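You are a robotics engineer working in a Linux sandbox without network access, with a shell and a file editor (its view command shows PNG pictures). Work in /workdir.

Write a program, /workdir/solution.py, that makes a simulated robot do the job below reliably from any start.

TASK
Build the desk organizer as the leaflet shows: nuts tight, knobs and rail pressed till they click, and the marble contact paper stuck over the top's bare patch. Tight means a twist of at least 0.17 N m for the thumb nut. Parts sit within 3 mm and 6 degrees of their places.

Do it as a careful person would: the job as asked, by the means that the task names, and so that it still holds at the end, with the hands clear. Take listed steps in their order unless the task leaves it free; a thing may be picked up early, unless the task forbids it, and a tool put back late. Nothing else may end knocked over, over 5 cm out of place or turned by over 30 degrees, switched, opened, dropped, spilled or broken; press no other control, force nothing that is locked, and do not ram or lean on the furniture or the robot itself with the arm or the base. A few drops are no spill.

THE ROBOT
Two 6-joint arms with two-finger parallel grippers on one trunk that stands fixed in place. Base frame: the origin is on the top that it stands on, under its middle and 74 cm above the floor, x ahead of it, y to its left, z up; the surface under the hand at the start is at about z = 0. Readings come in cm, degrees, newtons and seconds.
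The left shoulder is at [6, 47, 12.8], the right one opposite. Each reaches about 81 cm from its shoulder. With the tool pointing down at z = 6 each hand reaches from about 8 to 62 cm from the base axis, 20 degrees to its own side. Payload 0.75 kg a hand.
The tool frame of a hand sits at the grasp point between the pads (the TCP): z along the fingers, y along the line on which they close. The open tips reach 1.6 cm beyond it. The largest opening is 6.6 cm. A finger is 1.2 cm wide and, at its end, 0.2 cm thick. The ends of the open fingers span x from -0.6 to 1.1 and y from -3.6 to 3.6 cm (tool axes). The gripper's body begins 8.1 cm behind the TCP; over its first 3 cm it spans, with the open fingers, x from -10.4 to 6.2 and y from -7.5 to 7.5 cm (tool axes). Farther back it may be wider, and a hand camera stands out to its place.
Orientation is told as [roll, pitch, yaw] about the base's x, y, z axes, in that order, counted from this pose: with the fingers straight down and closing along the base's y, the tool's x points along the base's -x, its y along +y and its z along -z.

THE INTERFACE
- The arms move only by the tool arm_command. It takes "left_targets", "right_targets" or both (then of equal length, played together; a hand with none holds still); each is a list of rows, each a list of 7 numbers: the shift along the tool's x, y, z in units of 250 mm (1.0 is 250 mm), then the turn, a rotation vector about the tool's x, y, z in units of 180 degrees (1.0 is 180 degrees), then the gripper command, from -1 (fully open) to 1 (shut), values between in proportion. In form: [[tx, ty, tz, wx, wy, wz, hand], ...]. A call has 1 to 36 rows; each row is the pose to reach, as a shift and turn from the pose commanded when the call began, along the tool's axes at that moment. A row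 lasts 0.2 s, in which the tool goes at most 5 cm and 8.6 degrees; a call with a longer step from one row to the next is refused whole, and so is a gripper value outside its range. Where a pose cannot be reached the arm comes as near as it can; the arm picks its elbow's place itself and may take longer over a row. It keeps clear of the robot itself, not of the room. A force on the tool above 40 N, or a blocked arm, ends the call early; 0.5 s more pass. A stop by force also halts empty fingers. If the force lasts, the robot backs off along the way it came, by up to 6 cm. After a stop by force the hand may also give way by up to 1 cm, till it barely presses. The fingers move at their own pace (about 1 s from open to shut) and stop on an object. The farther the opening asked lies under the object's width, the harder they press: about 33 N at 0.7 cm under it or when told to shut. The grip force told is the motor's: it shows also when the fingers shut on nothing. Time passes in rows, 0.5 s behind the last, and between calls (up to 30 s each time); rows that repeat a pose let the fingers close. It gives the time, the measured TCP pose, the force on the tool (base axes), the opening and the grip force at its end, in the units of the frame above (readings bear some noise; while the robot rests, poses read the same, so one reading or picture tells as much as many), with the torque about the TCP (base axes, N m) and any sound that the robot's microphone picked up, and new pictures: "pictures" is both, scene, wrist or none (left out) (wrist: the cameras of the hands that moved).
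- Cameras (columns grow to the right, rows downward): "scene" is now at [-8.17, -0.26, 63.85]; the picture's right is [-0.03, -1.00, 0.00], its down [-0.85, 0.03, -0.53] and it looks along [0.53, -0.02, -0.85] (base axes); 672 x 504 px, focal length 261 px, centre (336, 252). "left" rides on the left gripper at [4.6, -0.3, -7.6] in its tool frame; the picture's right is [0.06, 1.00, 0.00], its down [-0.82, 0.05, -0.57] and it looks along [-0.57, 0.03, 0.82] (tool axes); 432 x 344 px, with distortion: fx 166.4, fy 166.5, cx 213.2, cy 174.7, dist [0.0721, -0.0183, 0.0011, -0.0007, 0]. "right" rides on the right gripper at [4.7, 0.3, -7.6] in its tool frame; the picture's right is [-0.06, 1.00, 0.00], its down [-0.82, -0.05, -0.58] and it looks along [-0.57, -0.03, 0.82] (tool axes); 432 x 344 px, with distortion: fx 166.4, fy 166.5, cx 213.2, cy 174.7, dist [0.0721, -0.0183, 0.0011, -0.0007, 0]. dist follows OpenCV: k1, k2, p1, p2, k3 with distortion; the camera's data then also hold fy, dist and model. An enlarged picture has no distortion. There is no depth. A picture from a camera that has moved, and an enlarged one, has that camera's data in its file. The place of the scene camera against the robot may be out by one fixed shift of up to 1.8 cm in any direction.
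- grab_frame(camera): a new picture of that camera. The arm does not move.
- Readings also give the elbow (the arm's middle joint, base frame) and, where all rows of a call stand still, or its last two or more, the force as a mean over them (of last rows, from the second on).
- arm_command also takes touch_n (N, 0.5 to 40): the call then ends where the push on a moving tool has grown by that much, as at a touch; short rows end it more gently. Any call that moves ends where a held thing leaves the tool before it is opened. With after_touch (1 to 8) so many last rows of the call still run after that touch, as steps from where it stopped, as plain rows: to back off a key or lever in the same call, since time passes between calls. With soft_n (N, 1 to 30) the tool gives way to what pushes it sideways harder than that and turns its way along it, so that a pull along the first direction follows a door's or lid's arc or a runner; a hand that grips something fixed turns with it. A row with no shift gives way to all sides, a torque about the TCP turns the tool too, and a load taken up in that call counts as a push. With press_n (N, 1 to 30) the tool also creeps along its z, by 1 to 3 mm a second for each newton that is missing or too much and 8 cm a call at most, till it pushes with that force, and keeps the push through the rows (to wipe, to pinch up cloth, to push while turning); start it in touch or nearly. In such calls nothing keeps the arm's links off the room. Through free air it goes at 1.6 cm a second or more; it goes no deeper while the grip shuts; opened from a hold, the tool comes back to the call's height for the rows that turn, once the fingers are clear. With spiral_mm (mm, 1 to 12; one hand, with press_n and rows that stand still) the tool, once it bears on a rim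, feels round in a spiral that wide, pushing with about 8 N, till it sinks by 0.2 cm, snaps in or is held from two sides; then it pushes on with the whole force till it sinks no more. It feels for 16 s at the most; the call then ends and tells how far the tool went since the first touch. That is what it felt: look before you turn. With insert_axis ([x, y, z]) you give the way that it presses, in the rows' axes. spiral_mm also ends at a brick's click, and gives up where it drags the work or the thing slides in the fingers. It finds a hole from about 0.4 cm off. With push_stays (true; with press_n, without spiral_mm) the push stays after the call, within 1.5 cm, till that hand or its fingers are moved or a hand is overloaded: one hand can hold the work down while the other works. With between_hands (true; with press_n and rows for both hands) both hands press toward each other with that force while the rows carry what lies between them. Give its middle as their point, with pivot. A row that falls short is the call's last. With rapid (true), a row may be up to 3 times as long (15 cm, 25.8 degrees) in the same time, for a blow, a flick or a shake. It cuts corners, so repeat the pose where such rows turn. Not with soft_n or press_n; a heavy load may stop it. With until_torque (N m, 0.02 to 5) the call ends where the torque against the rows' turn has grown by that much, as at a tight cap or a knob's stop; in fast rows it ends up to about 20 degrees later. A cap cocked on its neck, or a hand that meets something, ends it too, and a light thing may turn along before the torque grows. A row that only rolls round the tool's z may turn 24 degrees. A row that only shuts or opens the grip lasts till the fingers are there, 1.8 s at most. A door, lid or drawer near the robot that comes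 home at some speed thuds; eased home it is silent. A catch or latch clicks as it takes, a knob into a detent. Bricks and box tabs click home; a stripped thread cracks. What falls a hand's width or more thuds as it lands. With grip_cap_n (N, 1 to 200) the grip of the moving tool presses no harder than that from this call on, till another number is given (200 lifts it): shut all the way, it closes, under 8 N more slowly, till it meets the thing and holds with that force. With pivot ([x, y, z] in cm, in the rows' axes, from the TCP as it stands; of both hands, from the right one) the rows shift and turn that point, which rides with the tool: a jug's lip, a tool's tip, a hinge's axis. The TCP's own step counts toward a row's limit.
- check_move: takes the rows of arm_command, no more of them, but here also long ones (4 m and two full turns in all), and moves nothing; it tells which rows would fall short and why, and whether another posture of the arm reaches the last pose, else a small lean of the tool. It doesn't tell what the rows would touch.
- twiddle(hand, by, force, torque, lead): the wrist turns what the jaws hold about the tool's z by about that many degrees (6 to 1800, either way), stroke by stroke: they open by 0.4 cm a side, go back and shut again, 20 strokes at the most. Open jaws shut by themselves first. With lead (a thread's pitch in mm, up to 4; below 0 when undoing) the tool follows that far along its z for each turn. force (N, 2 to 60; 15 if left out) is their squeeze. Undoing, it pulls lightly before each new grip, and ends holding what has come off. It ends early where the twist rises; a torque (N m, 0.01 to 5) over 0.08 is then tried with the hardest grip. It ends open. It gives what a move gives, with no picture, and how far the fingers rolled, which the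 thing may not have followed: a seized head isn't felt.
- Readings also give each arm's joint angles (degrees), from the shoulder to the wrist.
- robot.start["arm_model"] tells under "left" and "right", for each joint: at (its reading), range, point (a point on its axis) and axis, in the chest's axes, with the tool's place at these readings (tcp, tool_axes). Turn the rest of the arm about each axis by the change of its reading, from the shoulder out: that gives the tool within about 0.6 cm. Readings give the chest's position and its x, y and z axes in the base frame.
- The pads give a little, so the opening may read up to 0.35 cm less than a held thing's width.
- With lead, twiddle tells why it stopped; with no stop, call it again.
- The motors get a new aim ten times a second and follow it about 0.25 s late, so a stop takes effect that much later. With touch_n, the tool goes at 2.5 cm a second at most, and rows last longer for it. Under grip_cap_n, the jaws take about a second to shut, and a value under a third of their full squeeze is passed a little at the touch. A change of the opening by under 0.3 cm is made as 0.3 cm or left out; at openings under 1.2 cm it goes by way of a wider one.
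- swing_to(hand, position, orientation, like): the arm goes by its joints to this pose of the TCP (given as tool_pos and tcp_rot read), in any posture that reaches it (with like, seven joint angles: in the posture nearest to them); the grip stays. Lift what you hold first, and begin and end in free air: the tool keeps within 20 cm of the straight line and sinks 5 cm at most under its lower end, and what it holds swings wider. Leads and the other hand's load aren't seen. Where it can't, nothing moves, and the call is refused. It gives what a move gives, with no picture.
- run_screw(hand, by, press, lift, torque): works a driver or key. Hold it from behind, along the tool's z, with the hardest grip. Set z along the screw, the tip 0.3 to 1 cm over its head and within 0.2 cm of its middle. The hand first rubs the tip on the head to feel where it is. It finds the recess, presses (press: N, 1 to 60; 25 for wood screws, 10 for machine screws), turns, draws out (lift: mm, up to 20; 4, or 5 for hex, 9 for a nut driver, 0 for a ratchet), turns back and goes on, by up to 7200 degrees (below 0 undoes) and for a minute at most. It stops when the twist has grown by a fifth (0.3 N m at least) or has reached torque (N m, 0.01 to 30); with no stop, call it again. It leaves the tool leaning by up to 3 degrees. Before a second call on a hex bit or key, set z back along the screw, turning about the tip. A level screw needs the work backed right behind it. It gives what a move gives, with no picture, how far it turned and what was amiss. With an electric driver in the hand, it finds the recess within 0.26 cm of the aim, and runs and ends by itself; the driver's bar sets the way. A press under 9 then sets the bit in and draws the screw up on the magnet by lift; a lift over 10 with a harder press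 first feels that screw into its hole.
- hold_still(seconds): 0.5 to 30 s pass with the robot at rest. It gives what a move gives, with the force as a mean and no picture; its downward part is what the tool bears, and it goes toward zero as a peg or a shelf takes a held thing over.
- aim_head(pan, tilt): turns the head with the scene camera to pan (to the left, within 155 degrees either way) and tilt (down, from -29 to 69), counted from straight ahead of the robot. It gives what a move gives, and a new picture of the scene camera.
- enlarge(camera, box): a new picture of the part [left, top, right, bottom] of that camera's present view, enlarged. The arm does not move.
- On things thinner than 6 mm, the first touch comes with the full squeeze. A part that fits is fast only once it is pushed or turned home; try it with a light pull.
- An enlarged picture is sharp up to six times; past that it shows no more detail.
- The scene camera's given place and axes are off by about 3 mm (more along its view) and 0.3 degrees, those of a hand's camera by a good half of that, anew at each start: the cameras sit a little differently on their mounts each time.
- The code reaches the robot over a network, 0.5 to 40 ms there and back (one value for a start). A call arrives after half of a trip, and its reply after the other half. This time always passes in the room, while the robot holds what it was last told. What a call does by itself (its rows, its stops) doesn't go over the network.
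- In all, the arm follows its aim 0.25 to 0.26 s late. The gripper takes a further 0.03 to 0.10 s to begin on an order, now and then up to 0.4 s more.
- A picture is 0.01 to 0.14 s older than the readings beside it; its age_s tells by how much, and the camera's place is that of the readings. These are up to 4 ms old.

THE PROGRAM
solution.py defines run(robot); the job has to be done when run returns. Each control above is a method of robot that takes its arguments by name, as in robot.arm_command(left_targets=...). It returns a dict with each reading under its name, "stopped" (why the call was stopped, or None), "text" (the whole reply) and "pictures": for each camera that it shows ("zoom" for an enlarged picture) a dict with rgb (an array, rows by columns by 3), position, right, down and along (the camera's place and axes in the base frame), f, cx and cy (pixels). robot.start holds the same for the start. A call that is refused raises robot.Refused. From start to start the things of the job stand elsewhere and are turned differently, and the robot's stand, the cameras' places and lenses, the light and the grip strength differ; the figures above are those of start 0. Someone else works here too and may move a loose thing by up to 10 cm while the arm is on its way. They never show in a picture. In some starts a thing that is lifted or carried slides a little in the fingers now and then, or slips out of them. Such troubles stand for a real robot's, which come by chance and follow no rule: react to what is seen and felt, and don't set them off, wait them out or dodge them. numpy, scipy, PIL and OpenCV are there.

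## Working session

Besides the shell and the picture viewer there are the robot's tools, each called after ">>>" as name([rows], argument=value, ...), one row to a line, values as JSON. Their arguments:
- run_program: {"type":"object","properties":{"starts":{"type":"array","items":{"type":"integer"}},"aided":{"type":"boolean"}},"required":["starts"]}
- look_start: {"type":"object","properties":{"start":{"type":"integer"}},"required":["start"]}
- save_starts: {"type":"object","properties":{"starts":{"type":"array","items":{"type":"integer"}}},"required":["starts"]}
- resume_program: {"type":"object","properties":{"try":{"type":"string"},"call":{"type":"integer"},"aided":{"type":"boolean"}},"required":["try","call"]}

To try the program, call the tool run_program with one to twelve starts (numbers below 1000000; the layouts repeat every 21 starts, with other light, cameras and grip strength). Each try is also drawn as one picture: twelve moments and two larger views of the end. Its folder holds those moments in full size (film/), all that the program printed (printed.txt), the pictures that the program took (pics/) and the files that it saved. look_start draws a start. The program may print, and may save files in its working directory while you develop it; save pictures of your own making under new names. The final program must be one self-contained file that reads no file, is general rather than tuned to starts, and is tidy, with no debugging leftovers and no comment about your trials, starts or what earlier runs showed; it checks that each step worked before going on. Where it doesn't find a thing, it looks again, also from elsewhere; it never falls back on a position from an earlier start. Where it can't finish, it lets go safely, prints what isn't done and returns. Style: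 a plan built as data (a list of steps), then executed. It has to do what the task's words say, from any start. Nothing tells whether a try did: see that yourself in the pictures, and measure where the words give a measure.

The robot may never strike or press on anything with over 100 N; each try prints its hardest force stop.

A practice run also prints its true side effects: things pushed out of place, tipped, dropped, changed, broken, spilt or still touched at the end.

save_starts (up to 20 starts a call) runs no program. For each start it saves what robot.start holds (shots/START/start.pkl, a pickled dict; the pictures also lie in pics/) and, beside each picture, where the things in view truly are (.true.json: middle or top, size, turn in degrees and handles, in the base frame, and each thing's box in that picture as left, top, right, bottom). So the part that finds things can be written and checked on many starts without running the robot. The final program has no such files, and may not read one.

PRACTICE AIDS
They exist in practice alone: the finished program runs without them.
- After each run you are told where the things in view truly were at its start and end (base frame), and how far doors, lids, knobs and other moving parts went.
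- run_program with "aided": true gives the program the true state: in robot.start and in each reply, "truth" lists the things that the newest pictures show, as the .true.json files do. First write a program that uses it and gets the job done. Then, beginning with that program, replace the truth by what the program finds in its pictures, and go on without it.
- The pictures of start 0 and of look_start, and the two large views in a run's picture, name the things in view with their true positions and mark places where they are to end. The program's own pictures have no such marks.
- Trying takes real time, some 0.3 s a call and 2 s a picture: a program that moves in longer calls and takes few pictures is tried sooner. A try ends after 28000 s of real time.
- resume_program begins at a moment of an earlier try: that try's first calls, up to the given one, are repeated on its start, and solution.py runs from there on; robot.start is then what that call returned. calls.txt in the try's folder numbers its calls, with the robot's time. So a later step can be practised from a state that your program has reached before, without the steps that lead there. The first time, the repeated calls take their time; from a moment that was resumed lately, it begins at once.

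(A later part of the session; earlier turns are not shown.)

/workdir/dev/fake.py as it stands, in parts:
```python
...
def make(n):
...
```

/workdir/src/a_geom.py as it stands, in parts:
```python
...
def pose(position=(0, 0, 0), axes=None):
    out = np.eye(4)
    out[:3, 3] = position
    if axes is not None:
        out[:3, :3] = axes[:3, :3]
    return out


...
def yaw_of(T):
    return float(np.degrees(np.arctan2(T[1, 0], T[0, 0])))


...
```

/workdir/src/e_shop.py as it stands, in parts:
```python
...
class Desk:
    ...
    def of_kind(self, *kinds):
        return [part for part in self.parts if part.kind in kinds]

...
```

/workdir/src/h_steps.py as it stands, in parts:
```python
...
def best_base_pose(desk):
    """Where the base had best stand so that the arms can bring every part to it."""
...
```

```bash
cd /workdir; cat src/e_shop.py
```

```text
from d_arm import *


# ----------------------------------------------------------------------------
# The desk as the program knows it: cameras, calibration, parts, and free ways between them.
# ----------------------------------------------------------------------------

FOUND = 0.62
FIXED = "fixtures"
SPOTS = np.array(list(itertools.product(np.arange(8, 48, 1.5), np.arange(-42, 36, 1.5), [0.0])))
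DESK_TOP = (shift(z=-50.35), [200, 200, 50])
# The arms keep off the sill, the wall and the things on the next table. These boxes count from the bag.
SURROUNDINGS = [(shift(45, 0, 65), [20, 200, 50]), (shift(50, 0, 0), [20, 200, 15]), (shift(5, -142, 0), [28, 20, 8])]


def distances(points, places, halves, radii=0.0):
    """For each box, how far the nearest of the points is outside it."""
    places, halves = np.asarray(places), np.asarray(halves)
    over = np.abs(places[:, :3, :3].transpose(0, 2, 1) @ (points.T - places[:, :3, 3:])) - halves[..., None]
    return (norm(np.maximum(over, 0), axis=1) + np.minimum(over.max(axis=1), 0) - radii).min(axis=1)


def on_desk(x):
    return np.array([x[0], x[1], 0, 0, 0, x[2]])


def nudged(T, six):
    """A pose shifted and turned about its own origin, in the desk's axes."""
    return pose(T[:3, 3] + six[:3], rotation(six[3:]) @ T[:3, :3])


class Desk:
    SCENE_SPREAD = np.array([1.1, 1.1, 1.1, 0.3, 0.3, 0.3])

    def __init__(self, robot):
        self.robot = robot
        self.left, self.right = self.arms = Arm(robot, "left"), Arm(robot, "right")
        self.left.partner, self.right.partner = self.right, self.left
        self.parts, self.last_stop = [], None
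        self.fixtures = [(pose(arm.kin.shoulder * [1, 1, 0]), half) for arm in self.arms
                         for half in ([10.3, 10.3, 1], [7.5, 7.5, 9.5], [6.5, 6.5, 17])]
        self.fixtures += [(np.eye(4), [6, 6, 4.5]), (np.eye(4), [3.8, 3.8, 11]), beam(8 * EZ - EX, 64 * EZ - 14 * EX, 3.3)]
        self.base = Part("base", np.eye(4))
        self.scene = robot.start["pictures"]["scene"]
        self.scene_errors = np.zeros(6)
        self.lenses = {arm.name: robot.start["pictures"][arm.name] for arm in self.arms}
        self.greys = {"scene": [], "left": [], "right": []}

    def of_kind(self, *kinds):
        return [part for part in self.parts if part.kind in kinds]

    def loose(self, *kinds):
        return [part for part in self.of_kind(*kinds) if part.seat is None]

    def seated(self, kind, seat):
        """The part of this kind that has been brought to a seat, or None."""
        return next((part for part in self.of_kind(kind) if part.seat is not None and gap(part.seat, seat)[0] < 7), None)

    def set_base(self, place):
        self.base.pose = place
        for part in self.parts:
            if part.seat is not None:
                part.pose = place @ part.seat

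    # -- pictures --

    def scene_pose(self, errors=None):
        return nudged(camera_pose(self.scene), self.scene_errors if errors is None else errors)

    def look(self, points, arm=None, border=1.0):
        """An enlarged picture of these points, from a hand's camera or else from the scene camera."""
        name, lens = (arm.name, self.lenses[arm.name]) if arm else ("scene", self.scene)
        camera = arm.tool @ arm.camera_in_hand() if arm else self.scene_pose()
        size = np.array(lens["rgb"].shape[1::-1], float)
        seen = apply(inv(camera), points)
        depth = np.maximum(seen[:, 2:], 2.0)
        low, high = (np.clip([lens["cx"], lens["cy"]] + lens["f"] * (seen[:, :2] + edge) / depth, 0, size)
                     for edge in (-border, border))
        low, high = low.min(axis=0), high.max(axis=0)
        half = size / 2 * max(((high - low) / size).max(), 1 / 7)
        middle = np.clip((low + high) / 2, half, size - half)
        box = np.concatenate([middle - half, middle + half]).round().astype(int).tolist()
        view = View(self.robot.enlarge(camera=name, box=box)["pictures"]["zoom"], camera)
        self.mask_arms(view, arm)
        self.balance(view, self.greys[name])
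        return view

    def overview(self):
        """All that the scene camera sees, put together from nine enlarged pictures."""
        height, width = self.scene["rgb"].shape[:2]
        tiles = [[self.robot.enlarge(camera="scene", box=[u, v, u + width // 3, v + height // 3])["pictures"]["zoom"]
                  for u in range(0, width, width // 3)] for v in range(0, height, height // 3)]
        rgb = np.vstack([np.hstack([tile["rgb"] for tile in row]) for row in tiles])
        view = View(tiles[0][0] | {"rgb": rgb}, self.scene_pose())
        self.mask_arms(view, None)
        self.balance(view, self.greys["scene"])
        for seam in range(-3, 3):
            view.masked[height + seam::height] = view.masked[:, width + seam::width] = 1
        return view

    def balance(self, view, greys):
        """Takes the colour of the bare desk, in the first pictures of a camera, for white."""
        if len(greys) < 7:
            spots = SPOTS[~behind_boxes(SPOTS, view.pose[:3, 3], self.blocks(margin=1))]
            pixels = view.project(spots)[view.holds(view.project(spots), 3)]
            if len(pixels) > 40:
                grey = np.median(sample(view.rgb, pixels), axis=0) + 1
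                greys.append(grey / grey[1])
        view.white = np.float32(np.median(greys or [np.ones(3)], axis=0))

    def mask_arms(self, view, owner):
        view.masked = np.zeros(view.rgb.shape[:2], np.uint8)
        for arm in self.arms:
            pieces = [apply(arm.tool, finger_points(arm.width, side, levels))
                      for side in (-1, 1) for levels in (FINGER[:4, 0], FINGER[3:5 if arm is owner else None, 0])]
            if arm is not owner:
                boxes = arm.boxes()
                pieces += [apply(place, CORNERS * half) for place, half in boxes[:4] + boxes[6:]]
            for piece in pieces:
                seen = apply(inv(view.pose), piece)
                if seen[:, 2].min() > 1:
                    cv2.fillConvexPoly(view.masked, cv2.convexHull(view.pixels(seen).astype(np.int32)), 1)
        view.masked = cv2.dilate(view.masked, np.ones((7, 7), np.uint8))

    def blocks(self, *but, margin=0.1):
        return [box for part in self.parts if part not in but for box in part.shape.blocks(part.pose, margin)]

    def freedom(self, part, doubt, first, rides):
        """A part's pose as a function of the fitted numbers, their spread, and the spans over which to try them."""
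        own, holder, before, base = slice(first, first + 6), self.holder(part), part.pose, self.base.pose
        swing = min(np.degrees(1.3 * doubt / np.ptp(part.shape.rows[:, 0], axis=0).max()), 25)
        if holder:
            pad, swing = holder.tool @ pose(PAD), max(swing, 7 * doubt)
            rest = inv(pad) @ before
            return (lambda x: pad @ twist(x[own]) @ rest, [doubt / 2, 0.05, doubt / 2, 0.7, swing, 0.7],
                    {first: doubt, first + 2: doubt, first + 4: swing})
        loose = [doubt / 2, *[min(5 * doubt, 3)] * 2] if part.seat is not None else [0.05, 1, 1] if part.kind in PANELS else [0.02] * 3
        turns = {} if looks_round(part.kind, before) else {first + 5: swing}
        return (lambda x: nudged(base, rides * x[:6]) @ inv(base) @ nudged(before, x[own]),
                [doubt, doubt, *loose, swing if turns else 0.01], {first: doubt, first + 1: doubt} | turns)

    def measure(self, views, doubts, least=FOUND):
        """Corrects the poses of parts (part: by how many cm it may be out). Tells whether all of them were found."""
        RECORD(self, views, doubts)
        roofs = [top for top in self.of_kind("top") if top.seat is not None and self.base in doubts and top not in doubts]
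        doubts = dict.fromkeys([self.base] * (self.base in doubts) + roofs, 0.06) | doubts
        places, spans, groups, spread = {}, {}, {}, []
        for k, (part, doubt) in enumerate(doubts.items()):
            rides = part.seat is not None and self.base in doubts
            places[part], own_spread, spans[part] = self.freedom(part, doubt, 6 * k, rides)
            spread += own_spread
            groups[part] = [Sighting(view, part.shape, places[part], lambda x, n=n, view=view: view.pose @ twist(x[n:n + 6]),
                                     self.blocks(part), COLOURS.get(part.kind),
                                     [*range(6 * rides), *range(6 * k, 6 * k + 6), *range(n, n + 6)])
                            for n, view in zip(itertools.count(6 * len(doubts), 6), views)]
        for view in views:
            spread += [0.01] * 3 + [0.03] * 3 if view is views[0] else [0.07] * 3 + [0.15] * 3
        sightings, x = sum(groups.values(), []), np.zeros(len(spread))
        for roof in roofs:
            groups[roof] = groups[self.base] = groups[roof] + groups[self.base]
        for part, doubt in doubts.items():
            if doubt > 0.3:
                x = scan(groups[part], x, spans[part], doubt)
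        x, _ = fit(sightings, spread, (0.4, 0.2, 0.1), x)
        SHOW(sightings, x)
        for part, group in groups.items():
            part.count, part.support = sum(sighting.count for sighting in group), support(group)
        found = [part for part in doubts if part.support > least]
        for k, part in enumerate(doubts):
            note('  measure', part.kind, support(groups[part]), [s.count for s in groups[part]], x[6 * k:6 * k + 6])
        for part in found:
            self.put(part, places[part](x))
        return len(found) == len(doubts)

    def holder(self, part):
        return next((arm for arm in self.arms if arm.held is part), None)

    def put(self, part, place):
        """Notes that a part is at this pose."""
        part.pose = place = twist(twist_of(place))
        if self.holder(part):
            part.grasp = inv(self.holder(part).tool) @ place
        elif part is self.base:
            self.set_base(place)
        elif part.seat is not None:
            part.seat = inv(self.base.pose) @ place

    # -- calibration --

    def camera_for(self, numbers, arm, q):
        if arm is None:
            return self.scene_pose(numbers[34:40])
        errors = numbers[:17] if arm is self.left else numbers[17:34]
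        return arm.camera_in_hand(errors) if q is None else arm.tool_at(q, errors) @ arm.camera_in_hand(errors)

    def adjust(self, records, base):
        """Fits the errors of both arms and all cameras to what the cameras saw of the base and the fingers."""
        spread = np.concatenate([Arm.SPREAD, Arm.SPREAD, self.SCENE_SPREAD, [3, 3, 3]])
        numbers = np.concatenate([self.left.errors, self.right.errors, self.scene_errors,
                                  (self.base.pose - base)[:2, 3], [wrap(yaw_of(self.base.pose) - yaw_of(base))]])

        def miss(record, numbers):
            arm, q, seen, weight = record
            place = np.eye(4) if arm and q is None else nudged(base, on_desk(numbers[40:]))
            return weight @ twist_of(inv(place @ seen) @ self.camera_for(numbers, arm, q))

        for round_ in range(3):
            information, pull = np.diag(spread ** -2.0), -numbers / spread ** 2
            for record in records:
                now, jacobian = miss(record, numbers), np.zeros((6, len(numbers)))
                own = {self.left: range(17), self.right: range(17, 34), None: range(34, 40)}[record[0]]
                for k in [*own, 40, 41, 42]:
                    jacobian[:, k] = (miss(record, numbers + 1e-2 * np.eye(len(numbers))[k]) - now) / 1e-2
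                trust = 1 / (1 + now @ now / 12) if round_ or record is not records[-1] else 1
                information += trust * jacobian.T @ jacobian
                pull -= trust * jacobian.T @ now
            numbers = numbers + np.linalg.solve(information, pull)
        self.left.errors, self.right.errors, self.scene_errors = numbers[:17], numbers[17:34], numbers[34:40]
        for arm in self.arms:
            arm.tool = arm.tool_at(arm.q)
        self.set_base(nudged(base, on_desk(numbers[40:])))
        return [float(norm(miss(record, numbers))) for record in records]

    def locate_camera(self, view, shape, place, spread, reach, blocks=()):
        """The camera's pose against a shape that it sees, a weight for errors in it, and the fit's support."""
        sighting = Sighting(view, shape, lambda x: place, lambda x: view.pose @ twist(x), list(blocks))
        swivel = np.degrees(reach / norm((place - view.pose)[:3, 3]))
        sighting.colour = green if shape is self.base.shape else None
        x = scan([sighting], np.zeros(6), {3: swivel, 4: swivel, 5: swivel}, reach)
        sighting.colour = None
        x, information = fit([sighting], spread, np.geomspace(reach / 2, 0.05, 6), x)
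        floor = np.diag(np.square([0.02, 0.02, 0.02, 0.06, 0.06, 0.1]))
        weight = np.linalg.cholesky(np.linalg.inv(np.linalg.inv(information + 1e-3 * np.eye(6)) + floor)).T
        return inv(place) @ view.pose @ twist(x), weight, sighting.support

    def viewpoints(self, arm):
        """Postures from which the hand's camera sees the base, as unlike each other as can be."""
        found = []
        for heading, tilt, spin, distance in itertools.product(range(0, 360, 45), (12, 32, 50), (0, 90, 180, 270), (13, 20)):
            T = turn(EZ, heading) @ turn(EY, tilt) @ turn(EZ, spin) @ TOOL_DOWN
            T = pose(apply(self.base.pose, [0, 0, DECK]), T) @ shift(-1, 0, -distance)
            found += [q for q in arm.postures(T, 12) if 25 < q[4] and abs(q[3]) < 60 and abs(q[5]) < 110
                      and T[2, 3] > 11 and self.room(arm, [q]) > 3.5]
        scale = np.array([2, 1.5, 1, 1.5, 1.2, 0.5])
        chosen = [min(found, key=lambda q: norm((q - arm.q) * scale))]
        while len(chosen) < 6:
            chosen.append(max(found, key=lambda q: min(norm((q - c) * scale) for c in chosen)))
        tour = chosen[:1]
        for _ in range(5):
            tour.append(min((c for c in chosen if not any(c is t for t in tour)), key=lambda c: np.abs(c - tour[-1]).max()))
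        return tour

    def calibrate(self, arms):
        """Finds the errors of the scene camera and of these arms, and corrects the parts that were seen with the old ones."""
        base, shape = self.base.pose, self.base.shape
        before = self.scene_pose()
        view = self.look(self.base.corners())
        records = [(None, None, *self.locate_camera(view, shape, base, [3] * 6, 2.0, self.blocks(self.base))[:2])]
        misses = self.adjust(records, base)
        for arm in arms:
            for q in self.viewpoints(arm):
                self.travel(arm, q, rest=2)
                known = sum(record[0] is arm for record in records)
                if known == 0:
                    view = self.look(apply(arm.tool, FINGERS.rows[:, 0]), arm, 0.3)
                    view.pose, view.masked = arm.camera_in_hand(), None
                    records.append((arm, None, *self.locate_camera(view, FINGERS, np.eye(4), Arm.SPREAD[11:], 0.4)[:2]))
                view = self.look(self.base.corners(), arm, 1.5)
                seen, weight, support = self.locate_camera(view, shape, self.base.pose, [1.5] * 3 + [5] * 3,
                                                           3.5 if known < 4 else 1.5, self.blocks(self.base))
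                if support > 0.7:
                    records.append((arm, arm.q, seen, weight))
                    misses = self.adjust(records, base)
                    note('cal', arm.name, round(support, 2), np.round(misses, 1))
            self.travel(arm, Arm.REST)
        for part in self.parts:
            if part is not self.base:
                eye, ray = self.scene_pose()[:3, 3], (self.scene_pose() @ inv(before))[:3, :3] @ (part.pose - before)[:3, 3]
                part.pose = pose(eye + ray * (part.pose[2, 3] - eye[2]) / ray[2], part.pose)
        note('errors', self.left.errors, self.right.errors, self.scene_errors)
        if any(sum(record[0] is arm and miss < 6 for record, miss in zip(records, misses)) < 5 for arm in arms):
            raise Trouble("the hand cameras do not agree on where the base is")

    def watch(self, arm, points, side, rises=(25, 40, 55), beside=()):
        """Brings a hand's camera to where it sees these points, if it can be from along the line side.
        It leaves room for the postures beside, which the other arm is going to take."""
        middle = points.mean(axis=0)
        distance = np.clip(2 * norm(points - middle, axis=1).max(), 23, 28)
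        taken = [box for q in (None, *beside) for box in arm.partner.boxes(q)]
        blocks, options = taken + self.blocks(arm.partner.held, margin=-0.1), []
        for heading, rise in itertools.product(range(0, 360, 20), rises):
            outward = (turn(EZ, heading) @ turn(EY, -rise))[:3, 0]
            cost = 4 * behind_boxes(points, middle + distance * outward, blocks).mean() - 3 * abs(outward @ side)
            for flip, far in itertools.product((1, -1), (1.0, 1.3)):
                camera = frame(middle + far * distance * outward, -outward, flip * np.cross(outward, EZ))
                T = camera @ turn(EY, 12) @ pose(-arm.mount[:3, 3])
                options += [(cost + far + abs(q[3]) / 90 + (q[4] < 15), q) for q in arm.postures(T, 8)]
        for _, q in sorted(options, key=lambda option: option[0])[:90]:
            if distances(arm.body(q, hand_points(OPEN)[0])[0], *zip(*taken)).min() > 3.5 and self.room(arm, [q], OPEN) > 3:
                self.travel(arm, q, OPEN, rest=1)
                return True
        return False

    # -- free ways --

    def clearances(self, arm, path, opening=None, load=None, but=(), partner=True):
        """How near the hand, its load and the forearm come to each part along a path of joint angles.
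        The desk's top and the other arm are given under None, the fixtures under FIXED."""
        local, radii = hand_points(arm.width if opening is None else opening)
        if load is not None:
            local, radii = np.concatenate([local, load]), np.append(radii, np.zeros(len(load)))
        radii = np.append(radii, [3.8] * 12)
        spans = [4] * 12 + [12, 8 if load is None else 4 + norm(load, axis=1).max()]
        rows = [(None, *box) for box in [DESK_TOP] + arm.partner.boxes() * partner] + [(FIXED, *box) for box in self.fixtures]
        rows += [(part, *box) for part in self.parts if part is not arm.held and part not in but
                 and (part.kind != "paper" or part.seat is None)
                 for box in part.shape.blocks(part.pose, 0.0)]
        owners, places, halves = (np.array(column, kind) for column, kind in zip(zip(*rows), (object, float, float)))
        least = np.full(len(rows), 5.0)
        for q in path:
            points, spine = arm.body(q, local)
            near = distances(spine, places, halves, spans) < least
            least[near] = np.minimum(least[near], distances(points, places[near], halves[near], radii))
        return {owners[k]: least[k] for k in np.argsort(-least)}

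    def room(self, arm, path, opening=None, load=None):
        return min(self.clearances(arm, path, opening, load).values())

    def free_way(self, arm, start, end, opening):
        """Postures from start to end, raised at the shoulder over whatever is in between, and the room at each; or None."""
        load = arm.held.bulk(arm.held.grasp) if arm.held else None
        count = int(max(np.abs(end - start).max() / 6, gap(arm.tool_at(start), arm.tool_at(end))[0] / 2.5)) + 2
        straight = np.linspace(start, end, count)
        ends = [min(self.room(arm, [q], opening, load), 3.0) - 0.3 for q in (start, end)]
        places = np.array([arm.tool_at(q)[:3, 3] for q in straight])
        wanted = np.minimum(2.7, np.minimum(ends[0] + 0.2 * norm(places - places[0], axis=1),
                                            ends[1] + 0.2 * norm(places - places[-1], axis=1)))
        steps, shoulder = np.abs(np.arange(count) - np.arange(count)[:, None]), np.eye(6)[1]
        raises, rooms, tried = np.zeros(count), np.zeros(count), np.full(count, -1.0)
        while (raises != tried).any():
            for k in np.flatnonzero(raises != tried):
                rooms[k], tried[k] = self.room(arm, [straight[k] - raises[k] * shoulder], opening, load), raises[k]
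            raises = (raises + 3 * (rooms < wanted) - 2.5 * np.maximum(steps - 1, 0)).max(axis=1)
            if raises.max() > 45:
                return None
        return [*zip(straight - raises[:, None] * shoulder, np.minimum(rooms, np.append(ends[0], rooms[:-1]))), (end, ends[1])]

    def travel(self, arm, q, opening=None, rest=0):
        """Takes the arm to a posture by its joints, if need be by way of postures in which it is drawn up."""
        arm.exit = None
        if not arm.aim_known:
            with contextlib.suppress(self.robot.Refused):
                arm.swing(arm.q)
        if opening is not None:
            arm.opening = opening
        drawn_up = [np.where([1, 0, 0, 0, 0, 1], end, Arm.REST) for end in (arm.goal, q)]
        for detour in ([], drawn_up[:1], drawn_up[1:], drawn_up):
            ways = [self.free_way(arm, *ends, max(arm.width, arm.opening)) for ends in itertools.pairwise([arm.goal, *detour, q])]
            if all(ways):
                path, rooms = zip(*sum(ways, []))
                arm.play(path, np.interp(rooms, [1.5, 4.5], [8, 24]), rest)
                if np.abs(arm.q - q).max() > 6:
                    note('posture missed', arm.q, q)
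                    arm.swing(q)
                return
        raise Trouble(f"the {arm.name} arm finds no free way")

    def retire(self, arm):
        if np.abs(arm.q - Arm.REST).max() > 5:
            self.travel(arm, Arm.REST)

    def clear_view(self):
        """Takes both arms to rest, the higher hand first."""
        for arm in sorted(self.arms, key=lambda arm: -arm.tool[2, 3]):
            with contextlib.suppress(Trouble):
                self.retire(arm)
        for arm in self.arms:
            self.retire(arm)

    def nearest_arms(self, points):
        return sorted(self.arms, key=lambda arm: norm(points.mean(axis=0) - arm.kin.shoulder))


def SHOW(*_):
    pass


RECORD = SHOW


def note(*words):
    print(*(np.round(w, 2) if isinstance(w, (np.ndarray, float)) else w for w in words))
```

```bash
cd /workdir/dev; cat > /tmp/tr.py <<'E'
import sys;sys.path.insert(0,'/workdir/dev')
from fake import *
def nt(*w):
    if w[0]=='trial': print(*(np.round(x,1) if isinstance(x,(np.ndarray,float)) else x for x in w),flush=True)
for m in (e_shop,g_skills,h_steps,f_plan): m.note=nt
for n in [int(a) for a in sys.argv[1:]]:
    desk=make(n);t=time.process_time();print('start',n,[(p.kind,p.pose[:2,3].round()) for p in desk.of_kind(*FURNITURE)]);T=best_base_pose(desk);print(' ->',T[:2,3].round(1),round(yaw_of(T)),round(time.process_time()-t))
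E
(python3 /tmp/tr.py 1 6 > /tmp/o1 2>&1 &  python3 /tmp/tr.py 2 7 > /tmp/o2 2>&1; wait; cat /tmp/o1 /tmp/o2 | cut -c1-400 | head -c 6000)
```

```text
start 1 [('leaflet', array([57.,  7.])), ('rack', array([39., 35.])), ('bag', array([43., 62.])), ('block', array([46.,  2.])), ('stand', array([ 38., -23.]))]
trial [22.8  2.8] -11.8 [ 0.4  0.4  1.2  0.9  1.5  0.1  1.3  0.1  2.8 25.   0.1]
trial [29.  3.] -90.0 [ 0.4  0.8  1.4 25.   1.5  0.1  1.5  0.1  2.4  1.3  0.1]
trial [30.  2.] -75.0 [ 0.9  0.4 25.   5.4  1.5  0.2  1.5  0.1  1.3  1.3  0.1]
trial [28.  1.] -60.0 [ 2.1  0.4 25.   1.2  1.4  0.2  1.6  0.   0.7  1.4  0.1]
trial [25. -1.] -45.0 [25.   0.4  1.7  0.8  1.3  0.1  1.6  0.   0.5  1.4  0.1]
 -> [29.  3.] -90 12
start 6 [('leaflet', array([58., -3.])), ('rack', array([39., 27.])), ('bag', array([43., 57.])), ('block', array([46., -3.])), ('stand', array([ 38., -33.]))]
trial [31.5 -6.2] 94.3 [ 0.4  0.5  1.3  1.6 25.  25.   2.5  0.2  6.  25.   0. ]
trial [30. -4.] -90.0 [ 0.5  0.5 25.  25.   1.5  0.1  2.2  0.2  3.7  1.1  0.2]
trial [31. -4.] -75.0 [ 0.6  0.4 25.   1.4  1.4  0.1 25.   0.   1.5  1.2  0.3]
trial [28. -5.] -60.0 [ 1.8  0.4  2.2  0.6  1.4  0.1 25.   0.   0.7  1.2  0.1]
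trial [25.  1.] -45.0 [25.   0.4  2.2  0.8  1.3  0.1  1.4  0.   1.   1.2  0. ]
 -> [28. -5.] -60 14
start 2 [('leaflet', array([53., -2.])), ('rack', array([32., 33.])), ('bag', array([38., 62.])), ('block', array([41.,  2.])), ('stand', array([ 36., -26.]))]
trial [26.7  2. ] -90.1 [ 0.5  3.7  1.5 25.   1.5  0.5  1.5  0.1  2.6  1.2  9. ]
trial [29.  1.] -90.0 [ 0.4  0.8  1.8 25.   1.5  0.5  1.5  0.1 25.   1.2  9. ]
trial [27. -1.] -75.0 [25.   0.5 25.   2.8  1.4  0.6  1.9  0.1  1.5  1.1  6.9]
trial [25. -2.] -60.0 [25.   0.5  4.2  1.1  1.4  0.6  1.9  0.   0.8  1.3  5.1]
trial [23. -4.] -45.0 [25.   0.4  2.1  0.7  1.6  0.7  1.6  0.   0.5  3.4  4.7]
 -> [26.7  2. ] -90 17
start 7 [('leaflet', array([53., -3.])), ('rack', array([28., 29.])), ('bag', array([38., 57.])), ('block', array([41., -3.])), ('stand', array([ 27., -35.]))]
trial [28.3 -1.8] -91.3 [ 0.6  1.2 25.  25.   1.5  0.2  1.5  0.   3.   3.6  0.3]
trial [29. -1.] -90.0 [ 0.5  0.8 25.  25.   1.5  0.2  1.5  0.   2.4  3.6  0.3]
trial [26. -2.] -75.0 [25.   1.  25.   2.3  1.4  0.2  2.2  0.   0.9  3.5  0.4]
trial [24. -6.] -60.0 [25.   0.4  2.1  0.7  1.4  0.3 25.   0.   0.6  3.5  0.1]
trial [ 24. -10.] -45.0 [0.4 0.4 0.6 0.7 1.6 0.3 4.1 0.  0.5 4.8 0.2]
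 -> [ 24. -10.] -45 14
```

```bash
cd /workdir; cat src/c_parts.py | sed -n 60,194p
```

```text
        for low, high in itertools.pairwise([DECK + 0.3, *np.linspace(ROOF, STUD_TOP - 0.2, 5)]):
            shape.rod([x, 0, low], [x, 0, high], 0.26)
        shape.solid([x, 0, STUD_TOP / 2], [0.35, 0.35, STUD_TOP])
    return shape


def make_top():
    """The top as it looks once its patch is covered."""
    shape = Shape(0.5).box(np.zeros(3), [22.8, 11.6, 0.8])
    for k in (-1, 1):
        shape.circle(shift(STUD_X * k, 0, 0.4), 0.38).circle(shift(7 * k, RAIL_Y, 0.4), 0.34)
    return shape


def make_paper():
    """The outline leaves out the end that is bent up in the fingers."""
    shape = Shape(0.3).rectangle(np.eye(4), 15.6, 7.4).solid([0, 0, 0], [15.6, 7.4, 0.03])
    shape.rows = shape.rows[shape.rows[:, 0, 0] < 3]
    return shape


def make_drawer():
    """x across, y towards the open side, z out of the front."""
    shape = Shape(0.35).box(np.array([0, 0, 4.4]), [7, 4.7, 0.9]).box(np.array([0, -0.2, -0.45]), [7, 4.3, 8.8])
    return shape.circle(shift(z=4.85), 0.34).rectangle(frame([0, 1.95, -0.25], EY, EZ), 6.2, 8.4)


def lathe(shape, profile, x=0.0):
    """Adds round pieces (bottom, top, radius) on an upright axis."""
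    for low, high, radius in profile:
        shape.rod([x, 0, low], [x, 0, high], radius)
        shape.circle(shift(x, 0, high), radius, rim=True).circle(shift(x, 0, low) @ TOOL_DOWN, radius, rim=True)
        for yaw in (0, 45, 90, 135):
            shape.boxes.append((flat_pose(x, 0, yaw, (low + high) / 2),
                                np.array([0.92 * radius, 0.38 * radius, (high - low) / 2])))
    return shape


def make_cup(height):
    return lathe(Shape(0.3), [(0, height, 2.2)]).circle(shift(z=height), 1.9)


def make_rail():
    shape = Shape(0.2).rod([-6.2, 0, 3.8], [6.2, 0, 3.8], 0.3).solid([0, 0, 3.8], [14, 0.42, 0.42])
    for x in (-7, 7):
        shape.rod([x, 0, 0.9], [x, 0, 3.1], 0.3).solid([x, 0, 2.3], [0.42, 0.42, 3])
        lathe(shape, [(0.05, PEG, 0.29), (PEG, 0.9, 0.55)], x)
    return shape


def make_block():
    shape = Shape(0.4).box(np.array([0, 0, 0.9]), [18.0, 7.0, 1.8])
    for k in (-1, 1):
        shape.circle(shift(7 * k, 1.8, 1.8), 0.34).circle(shift(3.5 * k, -2.2, 1.8), 0.34)
    return shape


def make_leaflet():
    face = turn(EX, 64) @ shift(y=15.15)
    shape = Shape(0.7).rectangle(face, 42.5, 30.3)
    shape.boxes.append((face @ shift(z=-3), np.array([21.25, 15.15, 3])))
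    return shape.rectangle(face @ shift(y=-1.15), 20.4, 26.4).rectangle(face @ shift(y=-1.15), 40.8, 8.8)


def make_fingers():
    shape = Shape(0.12)
    for s in (-1, 1):
        low, high = (-0.1, 3.307 * s, 1.6), (0.815, 3.307 * s, 1.6)
        shape.line(low, high, -s * EY, EZ).line(low, (-1.3, 3.63 * s, -1.5), -s * EY, np.array([-0.9, 0, 0.4]))
        shape.line((0.815, 3.507 * s, 1.6), (1.206, 4.6 * s, -0.5), EX, np.array([0, 0.8 * s, 0.6]))
    return shape


SHAPES = {
    "base": make_base(),
    "upright": Shape(0.3).box(np.zeros(3), [9.4, 0.8, 5.6]),
    "back": Shape(0.3).box(np.zeros(3), [16.8, 0.4, 5.6]),
    "top": make_top().rectangle(shift(0, PATCH_Y, 0.4), 15.0, 6.8),
    "nut": lathe(Shape(0.15), [(0, 1.1, 0.79), (1.12, 2.06, 1.23)]),
    "paper": make_paper(),
    "rail": make_rail(),
    "drawer": make_drawer(),
    "knob": lathe(Shape(0.12), [(0.05, PEG, 0.29), (PEG, 0.9, 0.65), (1.72, 2.54, 0.88)]).rod([0, 0, 1.1], [0, 0, 1.7], 0.4),
    "tall cup": make_cup(9.0),
    "short cup": make_cup(4.5),
    "rack": Shape(0.6).box(np.array([0, -6.8, 1.15]), [22.8, 17.2, 2.3]),
    "stand": Shape(0.5).box(np.array([0, 0, 3.0]), [16.6, 5.6, 6.0]),
    "block": make_block(),
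    "leaflet": make_leaflet(),
    "bag": Shape(0.8).box(np.array([0, 0, 8.0]), [28.0, 15.0, 16.0]),
}
# Where parts are kept: in the rack, on the peeling stand and in the block.
HOMES = [("rack", "top", shift(z=6.6) @ turn(EX, 90)), ("rack", "back", shift(0, -4.6, 3.6)),
         *(("rack", "upright", shift(x, y, 3.6)) for x, y in ((-6.3, -13.8), (6.3, -13.8), (0, -9.2))),
         ("stand", "paper", shift(0, -1.75, 6.0)), ("block", "rail", shift(0, 1.8, 1.8 - PEG)),
         *(("block", "knob", shift(x, -2.2, 1.8 - PEG)) for x in (-3.5, 3.5))]
for keeper, kept, home in HOMES[:6]:
    SHAPES[keeper].join(SHAPES[kept], home)
FINGERS = make_fingers()
BULK = {kind: np.concatenate([apply(box, grid_points(-half, half, 2.0)) for box, half in shape.boxes[::2 if kind in ROUND else 1]])
        for kind, shape in SHAPES.items()}
# The paper hangs from its end while it is carried.
BULK["paper"] = grid_points([2, -3.7, -14], [7.8, 3.7, 0], 2.0)
# How a part may be put down on the desk, and how it may be found there.
STANCES = {"drawer": [shift(z=4.85), shift(z=2.35) @ turn(EX, 90)], "rail": [shift(0, 2, 0.62) @ turn(EX, 95), np.eye(4)],
           "upright": [shift(z=2.8)], "back": [shift(z=2.8)], "top": [shift(z=5.8) @ turn(EX, 90)], "paper": [shift(z=3)]}
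LIES = STANCES | dict.fromkeys((*PANELS, "paper"), []) | {"knob": [np.eye(4), shift(0, 1.5, 0.44) @ turn(EX, 76)]}


def looks_round(kind, place):
    return kind in ROUND and abs(place[2, 2]) > 0.95


@dataclass(eq=False)
class Part:
    """A thing on the desk. It lies at pose, or sits at seat on the base, or is held at grasp in a hand."""
    kind: str
    pose: np.ndarray
    seat: np.ndarray = None
    grasp: np.ndarray = None
    fast: bool = False
    # Of the last look: how many points of its outline were in sight, and the share of them that lay on edges.
    count: int = 0
    support: float = 0.0

    def shape(self):
        return SHAPES[self.kind]

    def bulk(self, place):
        """Points all over the part."""
        return apply(place, BULK[self.kind])

    def corners(self, place=None):
        return apply(self.pose if place is None else place, self.shape.rows[::3, 0])
```

```bash
cd /workdir/runs; grep -h FAILED 049_*/printed.txt | cut -c1-150 | head -5; grep -l "knob did not" 049_*/printed.txt; cat ../notes.sh; grep -c "" 049_*/notes.txt; grep "leg knob" 049_*/notes.txt | cut -c1-200
```

```text
tighten the nuts FAILED the fingers came off the nut call 558
tighten the nuts FAILED the fingers missed the nut call 644
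tighten the nuts FAILED the fingers came off the nut call 718
press the rail in FAILED the rail did not find its way in call 920
press the rail in FAILED the rail did not find its way in call 950
049_start14/printed.txt
049_start6/printed.txt
# notes.sh FROM TO RUN...
a=$1;b=$2;shift;shift
for d in "$@"; do echo == $d; awk -v a=$a -v b=$b 'BEGIN{k=a} /^####/{k=$2} k>=a&&k<=b' runs/$d/notes.txt | grep -vE '^cal|^errors|\[fit|^(left|right)_|^chest|^head|  measure|^ *~|^ *\^|^$|Traceback|devrun|step.skill|raise Tr|^ *File |return perform|step.bring|step.finish' | sed 's/  */ /g;s/\[ /[/g;s/ \]/]/g;s/\b0\./\./g' | cut -c1-170; done
049_start11/notes.txt:1510
049_start12/notes.txt:1103
049_start13/notes.txt:1154
049_start14/notes.txt:1421
049_start19/notes.txt:690
049_start2/notes.txt:642
049_start3/notes.txt:629
049_start4/notes.txt:1249
049_start5/notes.txt:1055
049_start6/notes.txt:1316
049_start7/notes.txt:1303
049_start8/notes.txt:749
049_start12/notes.txt:leg knob True left 1.84 0.44 [ 74.42   5.92 130.78   2.99  71.26  -1.32] [ 83.    30.02 107.94 -64.21  74.09 102.5 ] []
049_start13/notes.txt:leg knob True right 2.91 1.0 [26.07 52.84 55.32 40.5  97.36 55.71] [ 86.92  51.2   53.76 -42.25  79.34 104.07] []
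049_start13/notes.txt:leg knob True right 2.93 1.0 [27.89 52.49 56.01 46.51 86.86 67.72] [ 86.6   52.32  55.58 -41.24  98.7   85.1 ] []
049_start14/notes.txt:leg knob True left 2.17 1.0 [ 76.49  27.97 103.42  13.72  91.36   9.93] [ 84.43  42.93  74.29 -45.67  87.68  82.58] []
049_start14/notes.txt:leg knob True right 2.59 1.0 [ 9.91 50.47 60.84 30.83 97.69 49.61] [ 85.49  38.88  78.08 -53.87  66.92 106.08] []
049_start6/notes.txt:leg knob True right 3.08 1.0 [ 50.    41.9   76.28 -49.21  31.89  69.4 ] [  80.17   19.05  127.48    0.03  -26.81 -126.33] []
049_start7/notes.txt:leg knob True left 2.52 1.0 [ 33.56  43.6   73.53 -26.83  98.71 -38.26] [ 86.45  19.67 113.54 -63.83  49.08 134.51] []
049_start7/notes.txt:leg knob True right 3.03 1.0 [ 33.59  38.06  84.38 -27.84  93.13 -31.33] [ 87.98  52.44  60.88 -46.51 105.02  77.43] []
```

```bash
cd /workdir; grep -h FAILED runs/049_start{14,6,7,13,12}/printed.txt | grep knob | cut -c1-150; sh notes.sh 14 15 049_start14 049_start6 049_start7 049_start13 | head -c 9000
```

```text
press the left knob in FAILED the knob did not click call 1182
press the left knob in FAILED the knob did not click call 1229
press the left knob in FAILED the knob did not click call 1275
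press the left knob in FAILED the left arm was stopped: it fell short call 1287
press the left knob in FAILED the knob did not find its way in call 1328
press the left knob in FAILED the left arm was stopped: stopped in row 2 (left hand): the held thing left the tool; the commanded pose is no call 1344
press the left knob in FAILED the knob did not click call 1398
press the left knob in FAILED the knob did not click call 949
press the left knob in FAILED the knob did not click call 997
press the left knob in FAILED the knob did not click call 1045
press the left knob in FAILED the right arm was stopped: it fell short call 1084
press the left knob in FAILED the knob did not click call 1135
press the left knob in FAILED the right arm was stopped: it fell short call 1176
press the left knob in FAILED the right arm was stopped: it fell short call 1217
press the left knob in FAILED the right arm was stopped: it fell short call 969
press the left knob in FAILED the right arm was stopped: it fell short call 982
press the right knob in FAILED no knob is in sight and within reach call 992
press the right knob in FAILED no knob is in sight and within reach call 998
press the right knob in FAILED no knob is in sight and within reach call 1004
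press the right knob in FAILED no knob is in sight and within reach call 1010
press the right knob in FAILED no knob is in sight and within reach call 1016
press the right knob in FAILED no knob is in sight and within reach call 1022
press the right knob in FAILED no knob is in sight and within reach call 1028
== 049_start14
#### 14 press the left knob in call 1136 t 1423.8 real 2805 cpu 130
leg knob True left 2.17 1.0 [76.49 27.97 103.42 13.72 91.36 9.93] [84.43 42.93 74.29 -45.67 87.68 82.58] []
 gripped knob 1.62 [.05 -.11 .03 -.1 -.34 .17]
 seen [-.42 .15 1.39 -.5 4.56 .24]
 lined [-.12 -.03 -.01 .12 -1.1 -.19]
 seen [-.61 -.03 .84 .11 9.6 -.22]
 lined [.03 .01 -.03 .19 .54 -.11]
reach top right .11 [64.12 35.06 65.88 -4.67 63.94 3.51] []
 seen [-.12 -.14 .98 -.77 3.39 -.52]
 lined [.01 -.01 -.03 -.35 .86 -.07]
 feel [-.03 -.12 .44]
 felt [-.03 -.12 .44]
 press 6 [23.74 3.06 4.7] [-1.4, -6.9, -1.8] 
 press 10 [23.8 3.13 4.68] [-3.8, -5.3, -2.9] 
 press 14 [23.87 3.12 4.65] [-6.3, -7.1, -2.9] 
 press 17 [23.92 3.14 4.66] [-7.6, -6.1, -2.8] 
 press 20 [23.96 3.16 4.66] [-10.4, -5.6, -2.8] 
 press 23 [23.99 3.18 4.74] [-11.6, -7.8, -2.9] 
 seen [-.1 .01 .3 -1.44 -.09 -.42]
d_arm.Trouble: the knob did not click
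 TRUE knob [-7.49 -6.23 4.3] yaw -20 tilt 109 [2.7, 5.9]
 seen [.99 -.07 2.36 .38 -21.31 -.61]
 lined [-.01 -. .05 .31 .73 .11]
 seen [-.62 . .83 .49 13.77 .77]
 lined [-.12 .09 .02 .74 -.99 -.25]
reach top right .16 [60.54 36.39 63.76 4.3 67.15 57.31] []
 seen [-.49 .1 .93 .25 6.89 -.18]
 lined [-.11 .01 .01 .28 .35 -.39]
 feel [-.13 -.16 .39]
 felt [-.13 -.16 .39]
 press 6 [23.86 3.01 4.72] [-3.3, -1.3, -.2] 
 press 10 [23.87 3.01 4.73] [-5.2, .7, .0] 
 press 14 [23.89 2.99 4.77] [-8.0, -4.0, .7] 
 press 17 [23.9 3. 4.79] [-9.0, -6.8, -1.6] 
 press 20 [23.99 3.08 4.77] [-9.5, 2.3, -.9] 
 press 23 [24.02 3.1 4.78] [-12.1, -3.2, -.8] 
 seen [.07 -.13 .31 -1.06 -2.93 -.62]
d_arm.Trouble: the knob did not click
 TRUE knob [23.98 18.32 1.3] yaw -90 tilt 0 [.0, 2.6]
 TRUE knob [-7.19 -6.23 4.3] yaw -29 tilt 115 [2.6, 6.0]
 seen [.52 -.14 1.68 .07 -10.65 -.21]
 lined [.15 -.03 .02 .07 .64 .19]
 seen [-.36 .02 .89 -.08 13. .58]
 lined [-.1 .01 -.07 .27 -1.63 -.22]
reach top right .16 [67.32 37.02 62.58 -13.45 68.5 -50.98] []
 seen [-.3 -.07 .89 .56 3.42 -.3]
 lined [-.02 .02 -.04 -.18 .81 -.28]
 feel [-.03 .14 .31]
 felt [-.03 .14 .31]
 press 6 [23.8 3.28 5.01] [-1.4, 2.2, -1.9] 
 press 10 [23.86 3.29 5.18] [-3.3, 2.4, -.7] 
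 press 14 [23.86 3.29 5.19] [-6.2, -1.9, -3.1] 
 press 17 [23.88 3.3 5.21] [-8.8, -1.6, -3.4] 
 press 20 [23.89 3.3 5.22] [-8.9, 1.5, -2.5] 
 press 23 [23.9 3.31 5.23] [-10.1, 1.9, -3.0] 
 seen [.33 .27 .13 .46 1.01 -.9]
d_arm.Trouble: the knob did not click
 TRUE knob [-7.39 -6.13 4.9] yaw -32 tilt 119 [3.1, 6.6]
 self.arm.move(self.tool(shift(z=height + .8)), rest=1)
 return self.play(path, speed, exact=True, **options)
d_arm.Trouble: the left arm was stopped: it fell short
 TRUE knob [23.98 18.32 1.3] yaw -90 tilt 0 [.0, 2.6]
 TRUE knob [-7.06 -8.12 4.5] yaw -27 tilt 114 [2.8, 6.2]
 seen [-.05 -.09 2.02 1.66 5.06 .57]
 lined [.08 -.01 -.12 -.19 -.43 .27]
 seen [-.1 .01 .95 -.14 2.98 .36]
 lined [-.07 .02 -.02 -1.19 .52 -.05]
reach top right .26 [63.87 34.14 67.65 -5.46 63.43 95.5] []
 seen [.01 .14 1.21 -2.56 -4.36 -.64]
 lined [.07 .05 .02 .6 -.05 -.09]
 feel [.05 -.23 .88]
 feel [.08 -.16 .8]
 feel [.02 -.21 .78]
 feel [.05 .03 .74]
 felt [.05 -.01 .63]
 job.feel_in(PEG, .2)
d_arm.Trouble: the knob did not find its way in
 TRUE knob [-7.6 -6.03 4.6] yaw -66 tilt 132 [3.0, 6.2]
 seen [.07 .08 2.03 .6 -.8 .41]
 self.arm.move(T, speed=5)
 return self.play(path, speed, exact=True, **options)
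d_arm.Trouble: the left arm was stopped: stopped in row 2 (left hand): the held thing left the tool; the commanded pose is now the measured one
 TRUE knob [23.98 18.32 1.3] yaw -90 tilt 0 [.0, 2.6]
 TRUE knob [-7.1 -5.92 4.2] yaw -45 tilt 166 [2.6, 5.7]
leg knob True right 2.59 1.0 [9.91 50.47 60.84 30.83 97.69 49.61] [85.49 38.88 78.08 -53.87 66.92 106.08] []
 gripped knob 1.62 [.03 .02 .01 -.39 -.01 -.08]
 seen [-.47 -.19 1.38 .9 16.57 -.09]
 lined [-.03 .11 -. -.21 -.31 .12]
 seen [.02 .11 .81 -.12 -1.53 .11]
 lined [.05 .11 .01 -.82 -.71 -.04]
reach top left .0 [58.69 34.55 65.08 2.01 79.52 -3.77] []
 seen [.14 .1 .68 -.17 -2.11 -.01]
 lined [-.12 -.04 .04 -.72 -.79 .43]
 feel [.01 -.21 .13]
 felt [.01 -.21 .13]
 press 6 [24.05 3.28 4.79] [-2.7, 2.1, -1.6] 
 press 10 [24.15 3.26 5.] [-5.2, -8.4, .3] 
 press 14 [24.18 3.25 5.04] [-5.8, -2.9, -1.8] 
 press 17 [24.18 3.24 5.04] [-8.4, -3.0, -1.5] 
 press 20 [24.19 3.24 5.05] [-9.9, -4.1, -2.3] 
 press 23 [24.2 3.22 5.05] [-10.0, 2.4, -2.9] 
 seen [.3 -.32 .08 -1.98 -.72 2.11]
d_arm.Trouble: the knob did not click
 TRUE knob [-7.36 -8.03 .8] yaw 9 tilt 76 [-.4, 2.0]
 TRUE knob [-7.36 -8.03 .8] yaw 9 tilt 76 [-.4, 2.0]
park knob [27.44 -53.93] [33.5 -42.]
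== 049_start6
#### 14 press the left knob in call 898 t 1212.2 real 1894 cpu 142
leg knob True right 3.08 1.0 [50. 41.9 76.28 -49.21 31.89 69.4] [80.17 19.05 127.48 .03 -26.81 -126.33] []
 gripped knob 1.63 [-.16 .03 .04 .28 -.14 .55]
 seen [-.08 -.11 2. .27 1.36 .23]
 lined [-.03 .14 -.13 .25 -.14 .13]
 seen [-.13 .16 .83 .49 2.02 .14]
 lined [-.01 -.12 -.25 -.75 1.57 -.29]
reach top left .0 [70.29 16.7 94.59 -.33 69.89 -1.37] []
 seen [.11 -.11 .71 -.87 .29 -.31]
 lined [.01 -.08 -.14 -.32 .64 .33]
 feel [-.25 -.28 .71]
 feel [.08 .14 .33]
 felt [.08 .14 .33]
 press 6 [14.59 1.54 4.36] [-1.5, 1.3, -4.3] 
 press 10 [14.61 1.55 4.43] [-2.2, -.6, -6.8] 
 press 14 [14.62 1.55 4.44] [-3.4, -2.0, -7.5] 
 press 17 [14.65 1.56 4.46] [-5.7, -1.1, -7.4] 
 press 20 [14.72 1.58 4.5] [-7.0, -2.8, -10.0] 
 press 23 [14.74 1.59 4.51] [-6.8, -3.7, -9.4] 
 seen [-.02 .11 .19 -.36 3.9 -.16]
d_arm.Trouble: the knob did not click
 TRUE knob [4.74 22.84 1.3] yaw -39 tilt 0 [.0, 2.6]
 TRUE knob [-7.5 -5.8 4.2] yaw -8 tilt 88 [3.1, 5.4]
 seen [.09 -.14 .99 -1.55 -1.32 .04]
 lined [.06 -.13 -.04 -.93 -1.66 .63]
 seen [.04 -.13 .88 -.77 -1.36 .51]
 lined [-.1 -.14 -. -.73 -1.02 .76]
reach top left .05 [69.82 16.2 95.28 -.14 69.53 58.14] []
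 seen [-.05 -.1 .95 -.9 -2.06 1.21]
 lined [-.03 .03 .01 -.95 -2.25 .64]
 feel [-.13 -.11 .49]
 felt [-.13 -.11 .49]
 press 6 [13.79 .76 4.] [-2.2, -.3, -7.4] 
 press 10 [14.62 .78 4.34] [-1.1, -1.9, -5.0] 
 press 14 [14.67 .82 4.49] [-4.3, -1.5, -6.6] 
 press 17 [14.71 .82 4.6] [-5.7, -3.7, -8.2] 
 press 20 [14.73 .85 4.65] [-8.2, -4.2, -8.2] 
 press 23 [14.77 .88 4.66] [-8.2, -6.2, -5.1] 
 seen [.24 -.07 .47 -2.52 .9 -1.29]
d_arm.Trouble: the knob did not click
 TRUE knob [4.34 22.92 1.3] yaw -38 tilt 0 [.0, 2.6]
 TRUE knob [-6.54 -6.34 4.5] yaw 0 tilt 91 [3.4, 5.6]
 seen [.67 -.43 2.1 .83 -1.45 .71]
 lined [.02 .03 -.06 -.08 -.41 -.02]
 seen [-.08 .05 .87 .08 .29 -.1]
 lined [-.07 .08 -.11 .27 .38 -.04]
reach top left .06 [70.76 16.1 95.37 -.43 69.51 -61.02] []
 seen [.09 .13 .78 .37 -.78 .12]
 lined [.03 . -.11 -.42 -.59 -.3]
 feel [-.27 -.06 .65]
 feel [.06 .17 .34]
 felt [.06 .17 .34]
 press 6 [14.42 1.66 4.29] [-2.4, .8, -5.5] 
 press 10 [14.44 1.69 4.33] [-3.8, .3, -7.8] 
 press 14 [14.46 1.7 4.36] [-4.5, .0, -8.0] 
 press 17 [14.7 1.72 4.45] [-5.6, -1.1, -8.2] 
 press 20 [14.73 1.72 4.48] [-4.9, -1.1, -6.1] 
 press 23 [14.75 1.73 4.49] [-6.6, -5.9, -9.5] 
 seen [-.03 .04 .15 -2.84 4.53 -3.14]
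d_arm.Trouble: the knob did not click
 TRUE knob [4.34 22.92 1.3] yaw -38 tilt 0 [.0, 2.6]
 TRUE knob [-7.18 -5.71 4.3] yaw -20 tilt 86 [3.1, 5.4]
 seen [.1 -.17 .83 -2.23 -.88 .66]
 lined [.01 .08 -.11 -1.65 -.92 .82]
 seen [.19 -.07 .93 -.51 .35 .25]
 lined [.03 .1 -.04 -.13 .49 -.28]
reach top left .22 [69.96 15.59 96.06 -.56 69.43 118.21] []
 seen [.03 .15 .9 -.31 -.8 .11]
 lined [.04 .02 -.03 -1.01 -.9 .34]
 feel [.1 .08 .6]
 self.arm.nudge(tip, circle + [axes @ home], weights)
 self.play([self.goal + step for step in steps], speed=2, exact=True)
d_arm.Trouble: the right arm was stopped: it fell short
 TRUE knob [4.34 22.92 1.3] yaw -38 tilt 0 [.0, 2.6]
 TRUE knob [-7.16 -7.13 4.1] yaw 3 tilt 91 [2.9, 5.2]
 seen [.44 -.43 2.11 .04 .09 -.32]
 lined [.01 -.15 -.1 -.68 -.12 -.02]
 seen [.03 -.15 .86 -.5 .31 -.11]
 lined [-.09 .08 -.16 .16 .78 .05]
reach top left .23 [70.81 15.56 96.15 -.55 69.29 -120.98] []
 seen [-.15 .12 .8 .03 .63 .42]
 lined [-.02 -.08 -.19 -.53 .35 .18]
 feel [-.18 -.01 .57]
 feel [.02 -.02 .36]
 felt [.02 -.02 .36]
 press 6 [14.04 1.05 4.08] [-.7, -.1, -3.9] 
 press 10 [14.05 1.06 4.11] [-1.0, .6, -4.5] 
 press 14 [14.06 1.06 4.12] [.0, 1.1, -4.3] 
 press 17 [14.08 1.07 4.14] [-.9, .4, -4.9] 
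 press 20 [14.08 1.08 4.15] [-1.9, .0, -4.4] 
 press 23 [14.09 1.08 4.17] [-.4, 1.4, -3.7] 
 seen [.05 .04 .4 -.7 -.28 .51]
d_arm.Trouble: the knob did not click
 TRUE knob [4.34 22.92 1.3] yaw -38 tilt 0 [.0, 2.6]
 TRUE knob [-7.17 -6.56 4.2] yaw 3 tilt 91 [3.1, 5.3]
 seen [.29 -.32 1.51 -.01 -.03 -.88]
 lined [.06 .03 -.09 -.45 -.59 -.18]
 seen [.04 .04 .83 -.85 -.14 -.07]
 lined [.08 .13 -.11 -.66 -.51 .64]
reach top left .24 [70.56 26.5 80.29 -1.7 89.21 89.32] []
 seen [.03 .18 .86 -.73 -.91 .75]
 lined [-.02 .01 -.02 -1.29 -.76 .52]
 feel [.09 . .67]
 self.arm.nudge(tip, circle + [axes @ home], weights)
 self.play([self.goal + step for step in steps], speed=2, exact=True)
d_arm.Trouble: the right 
```

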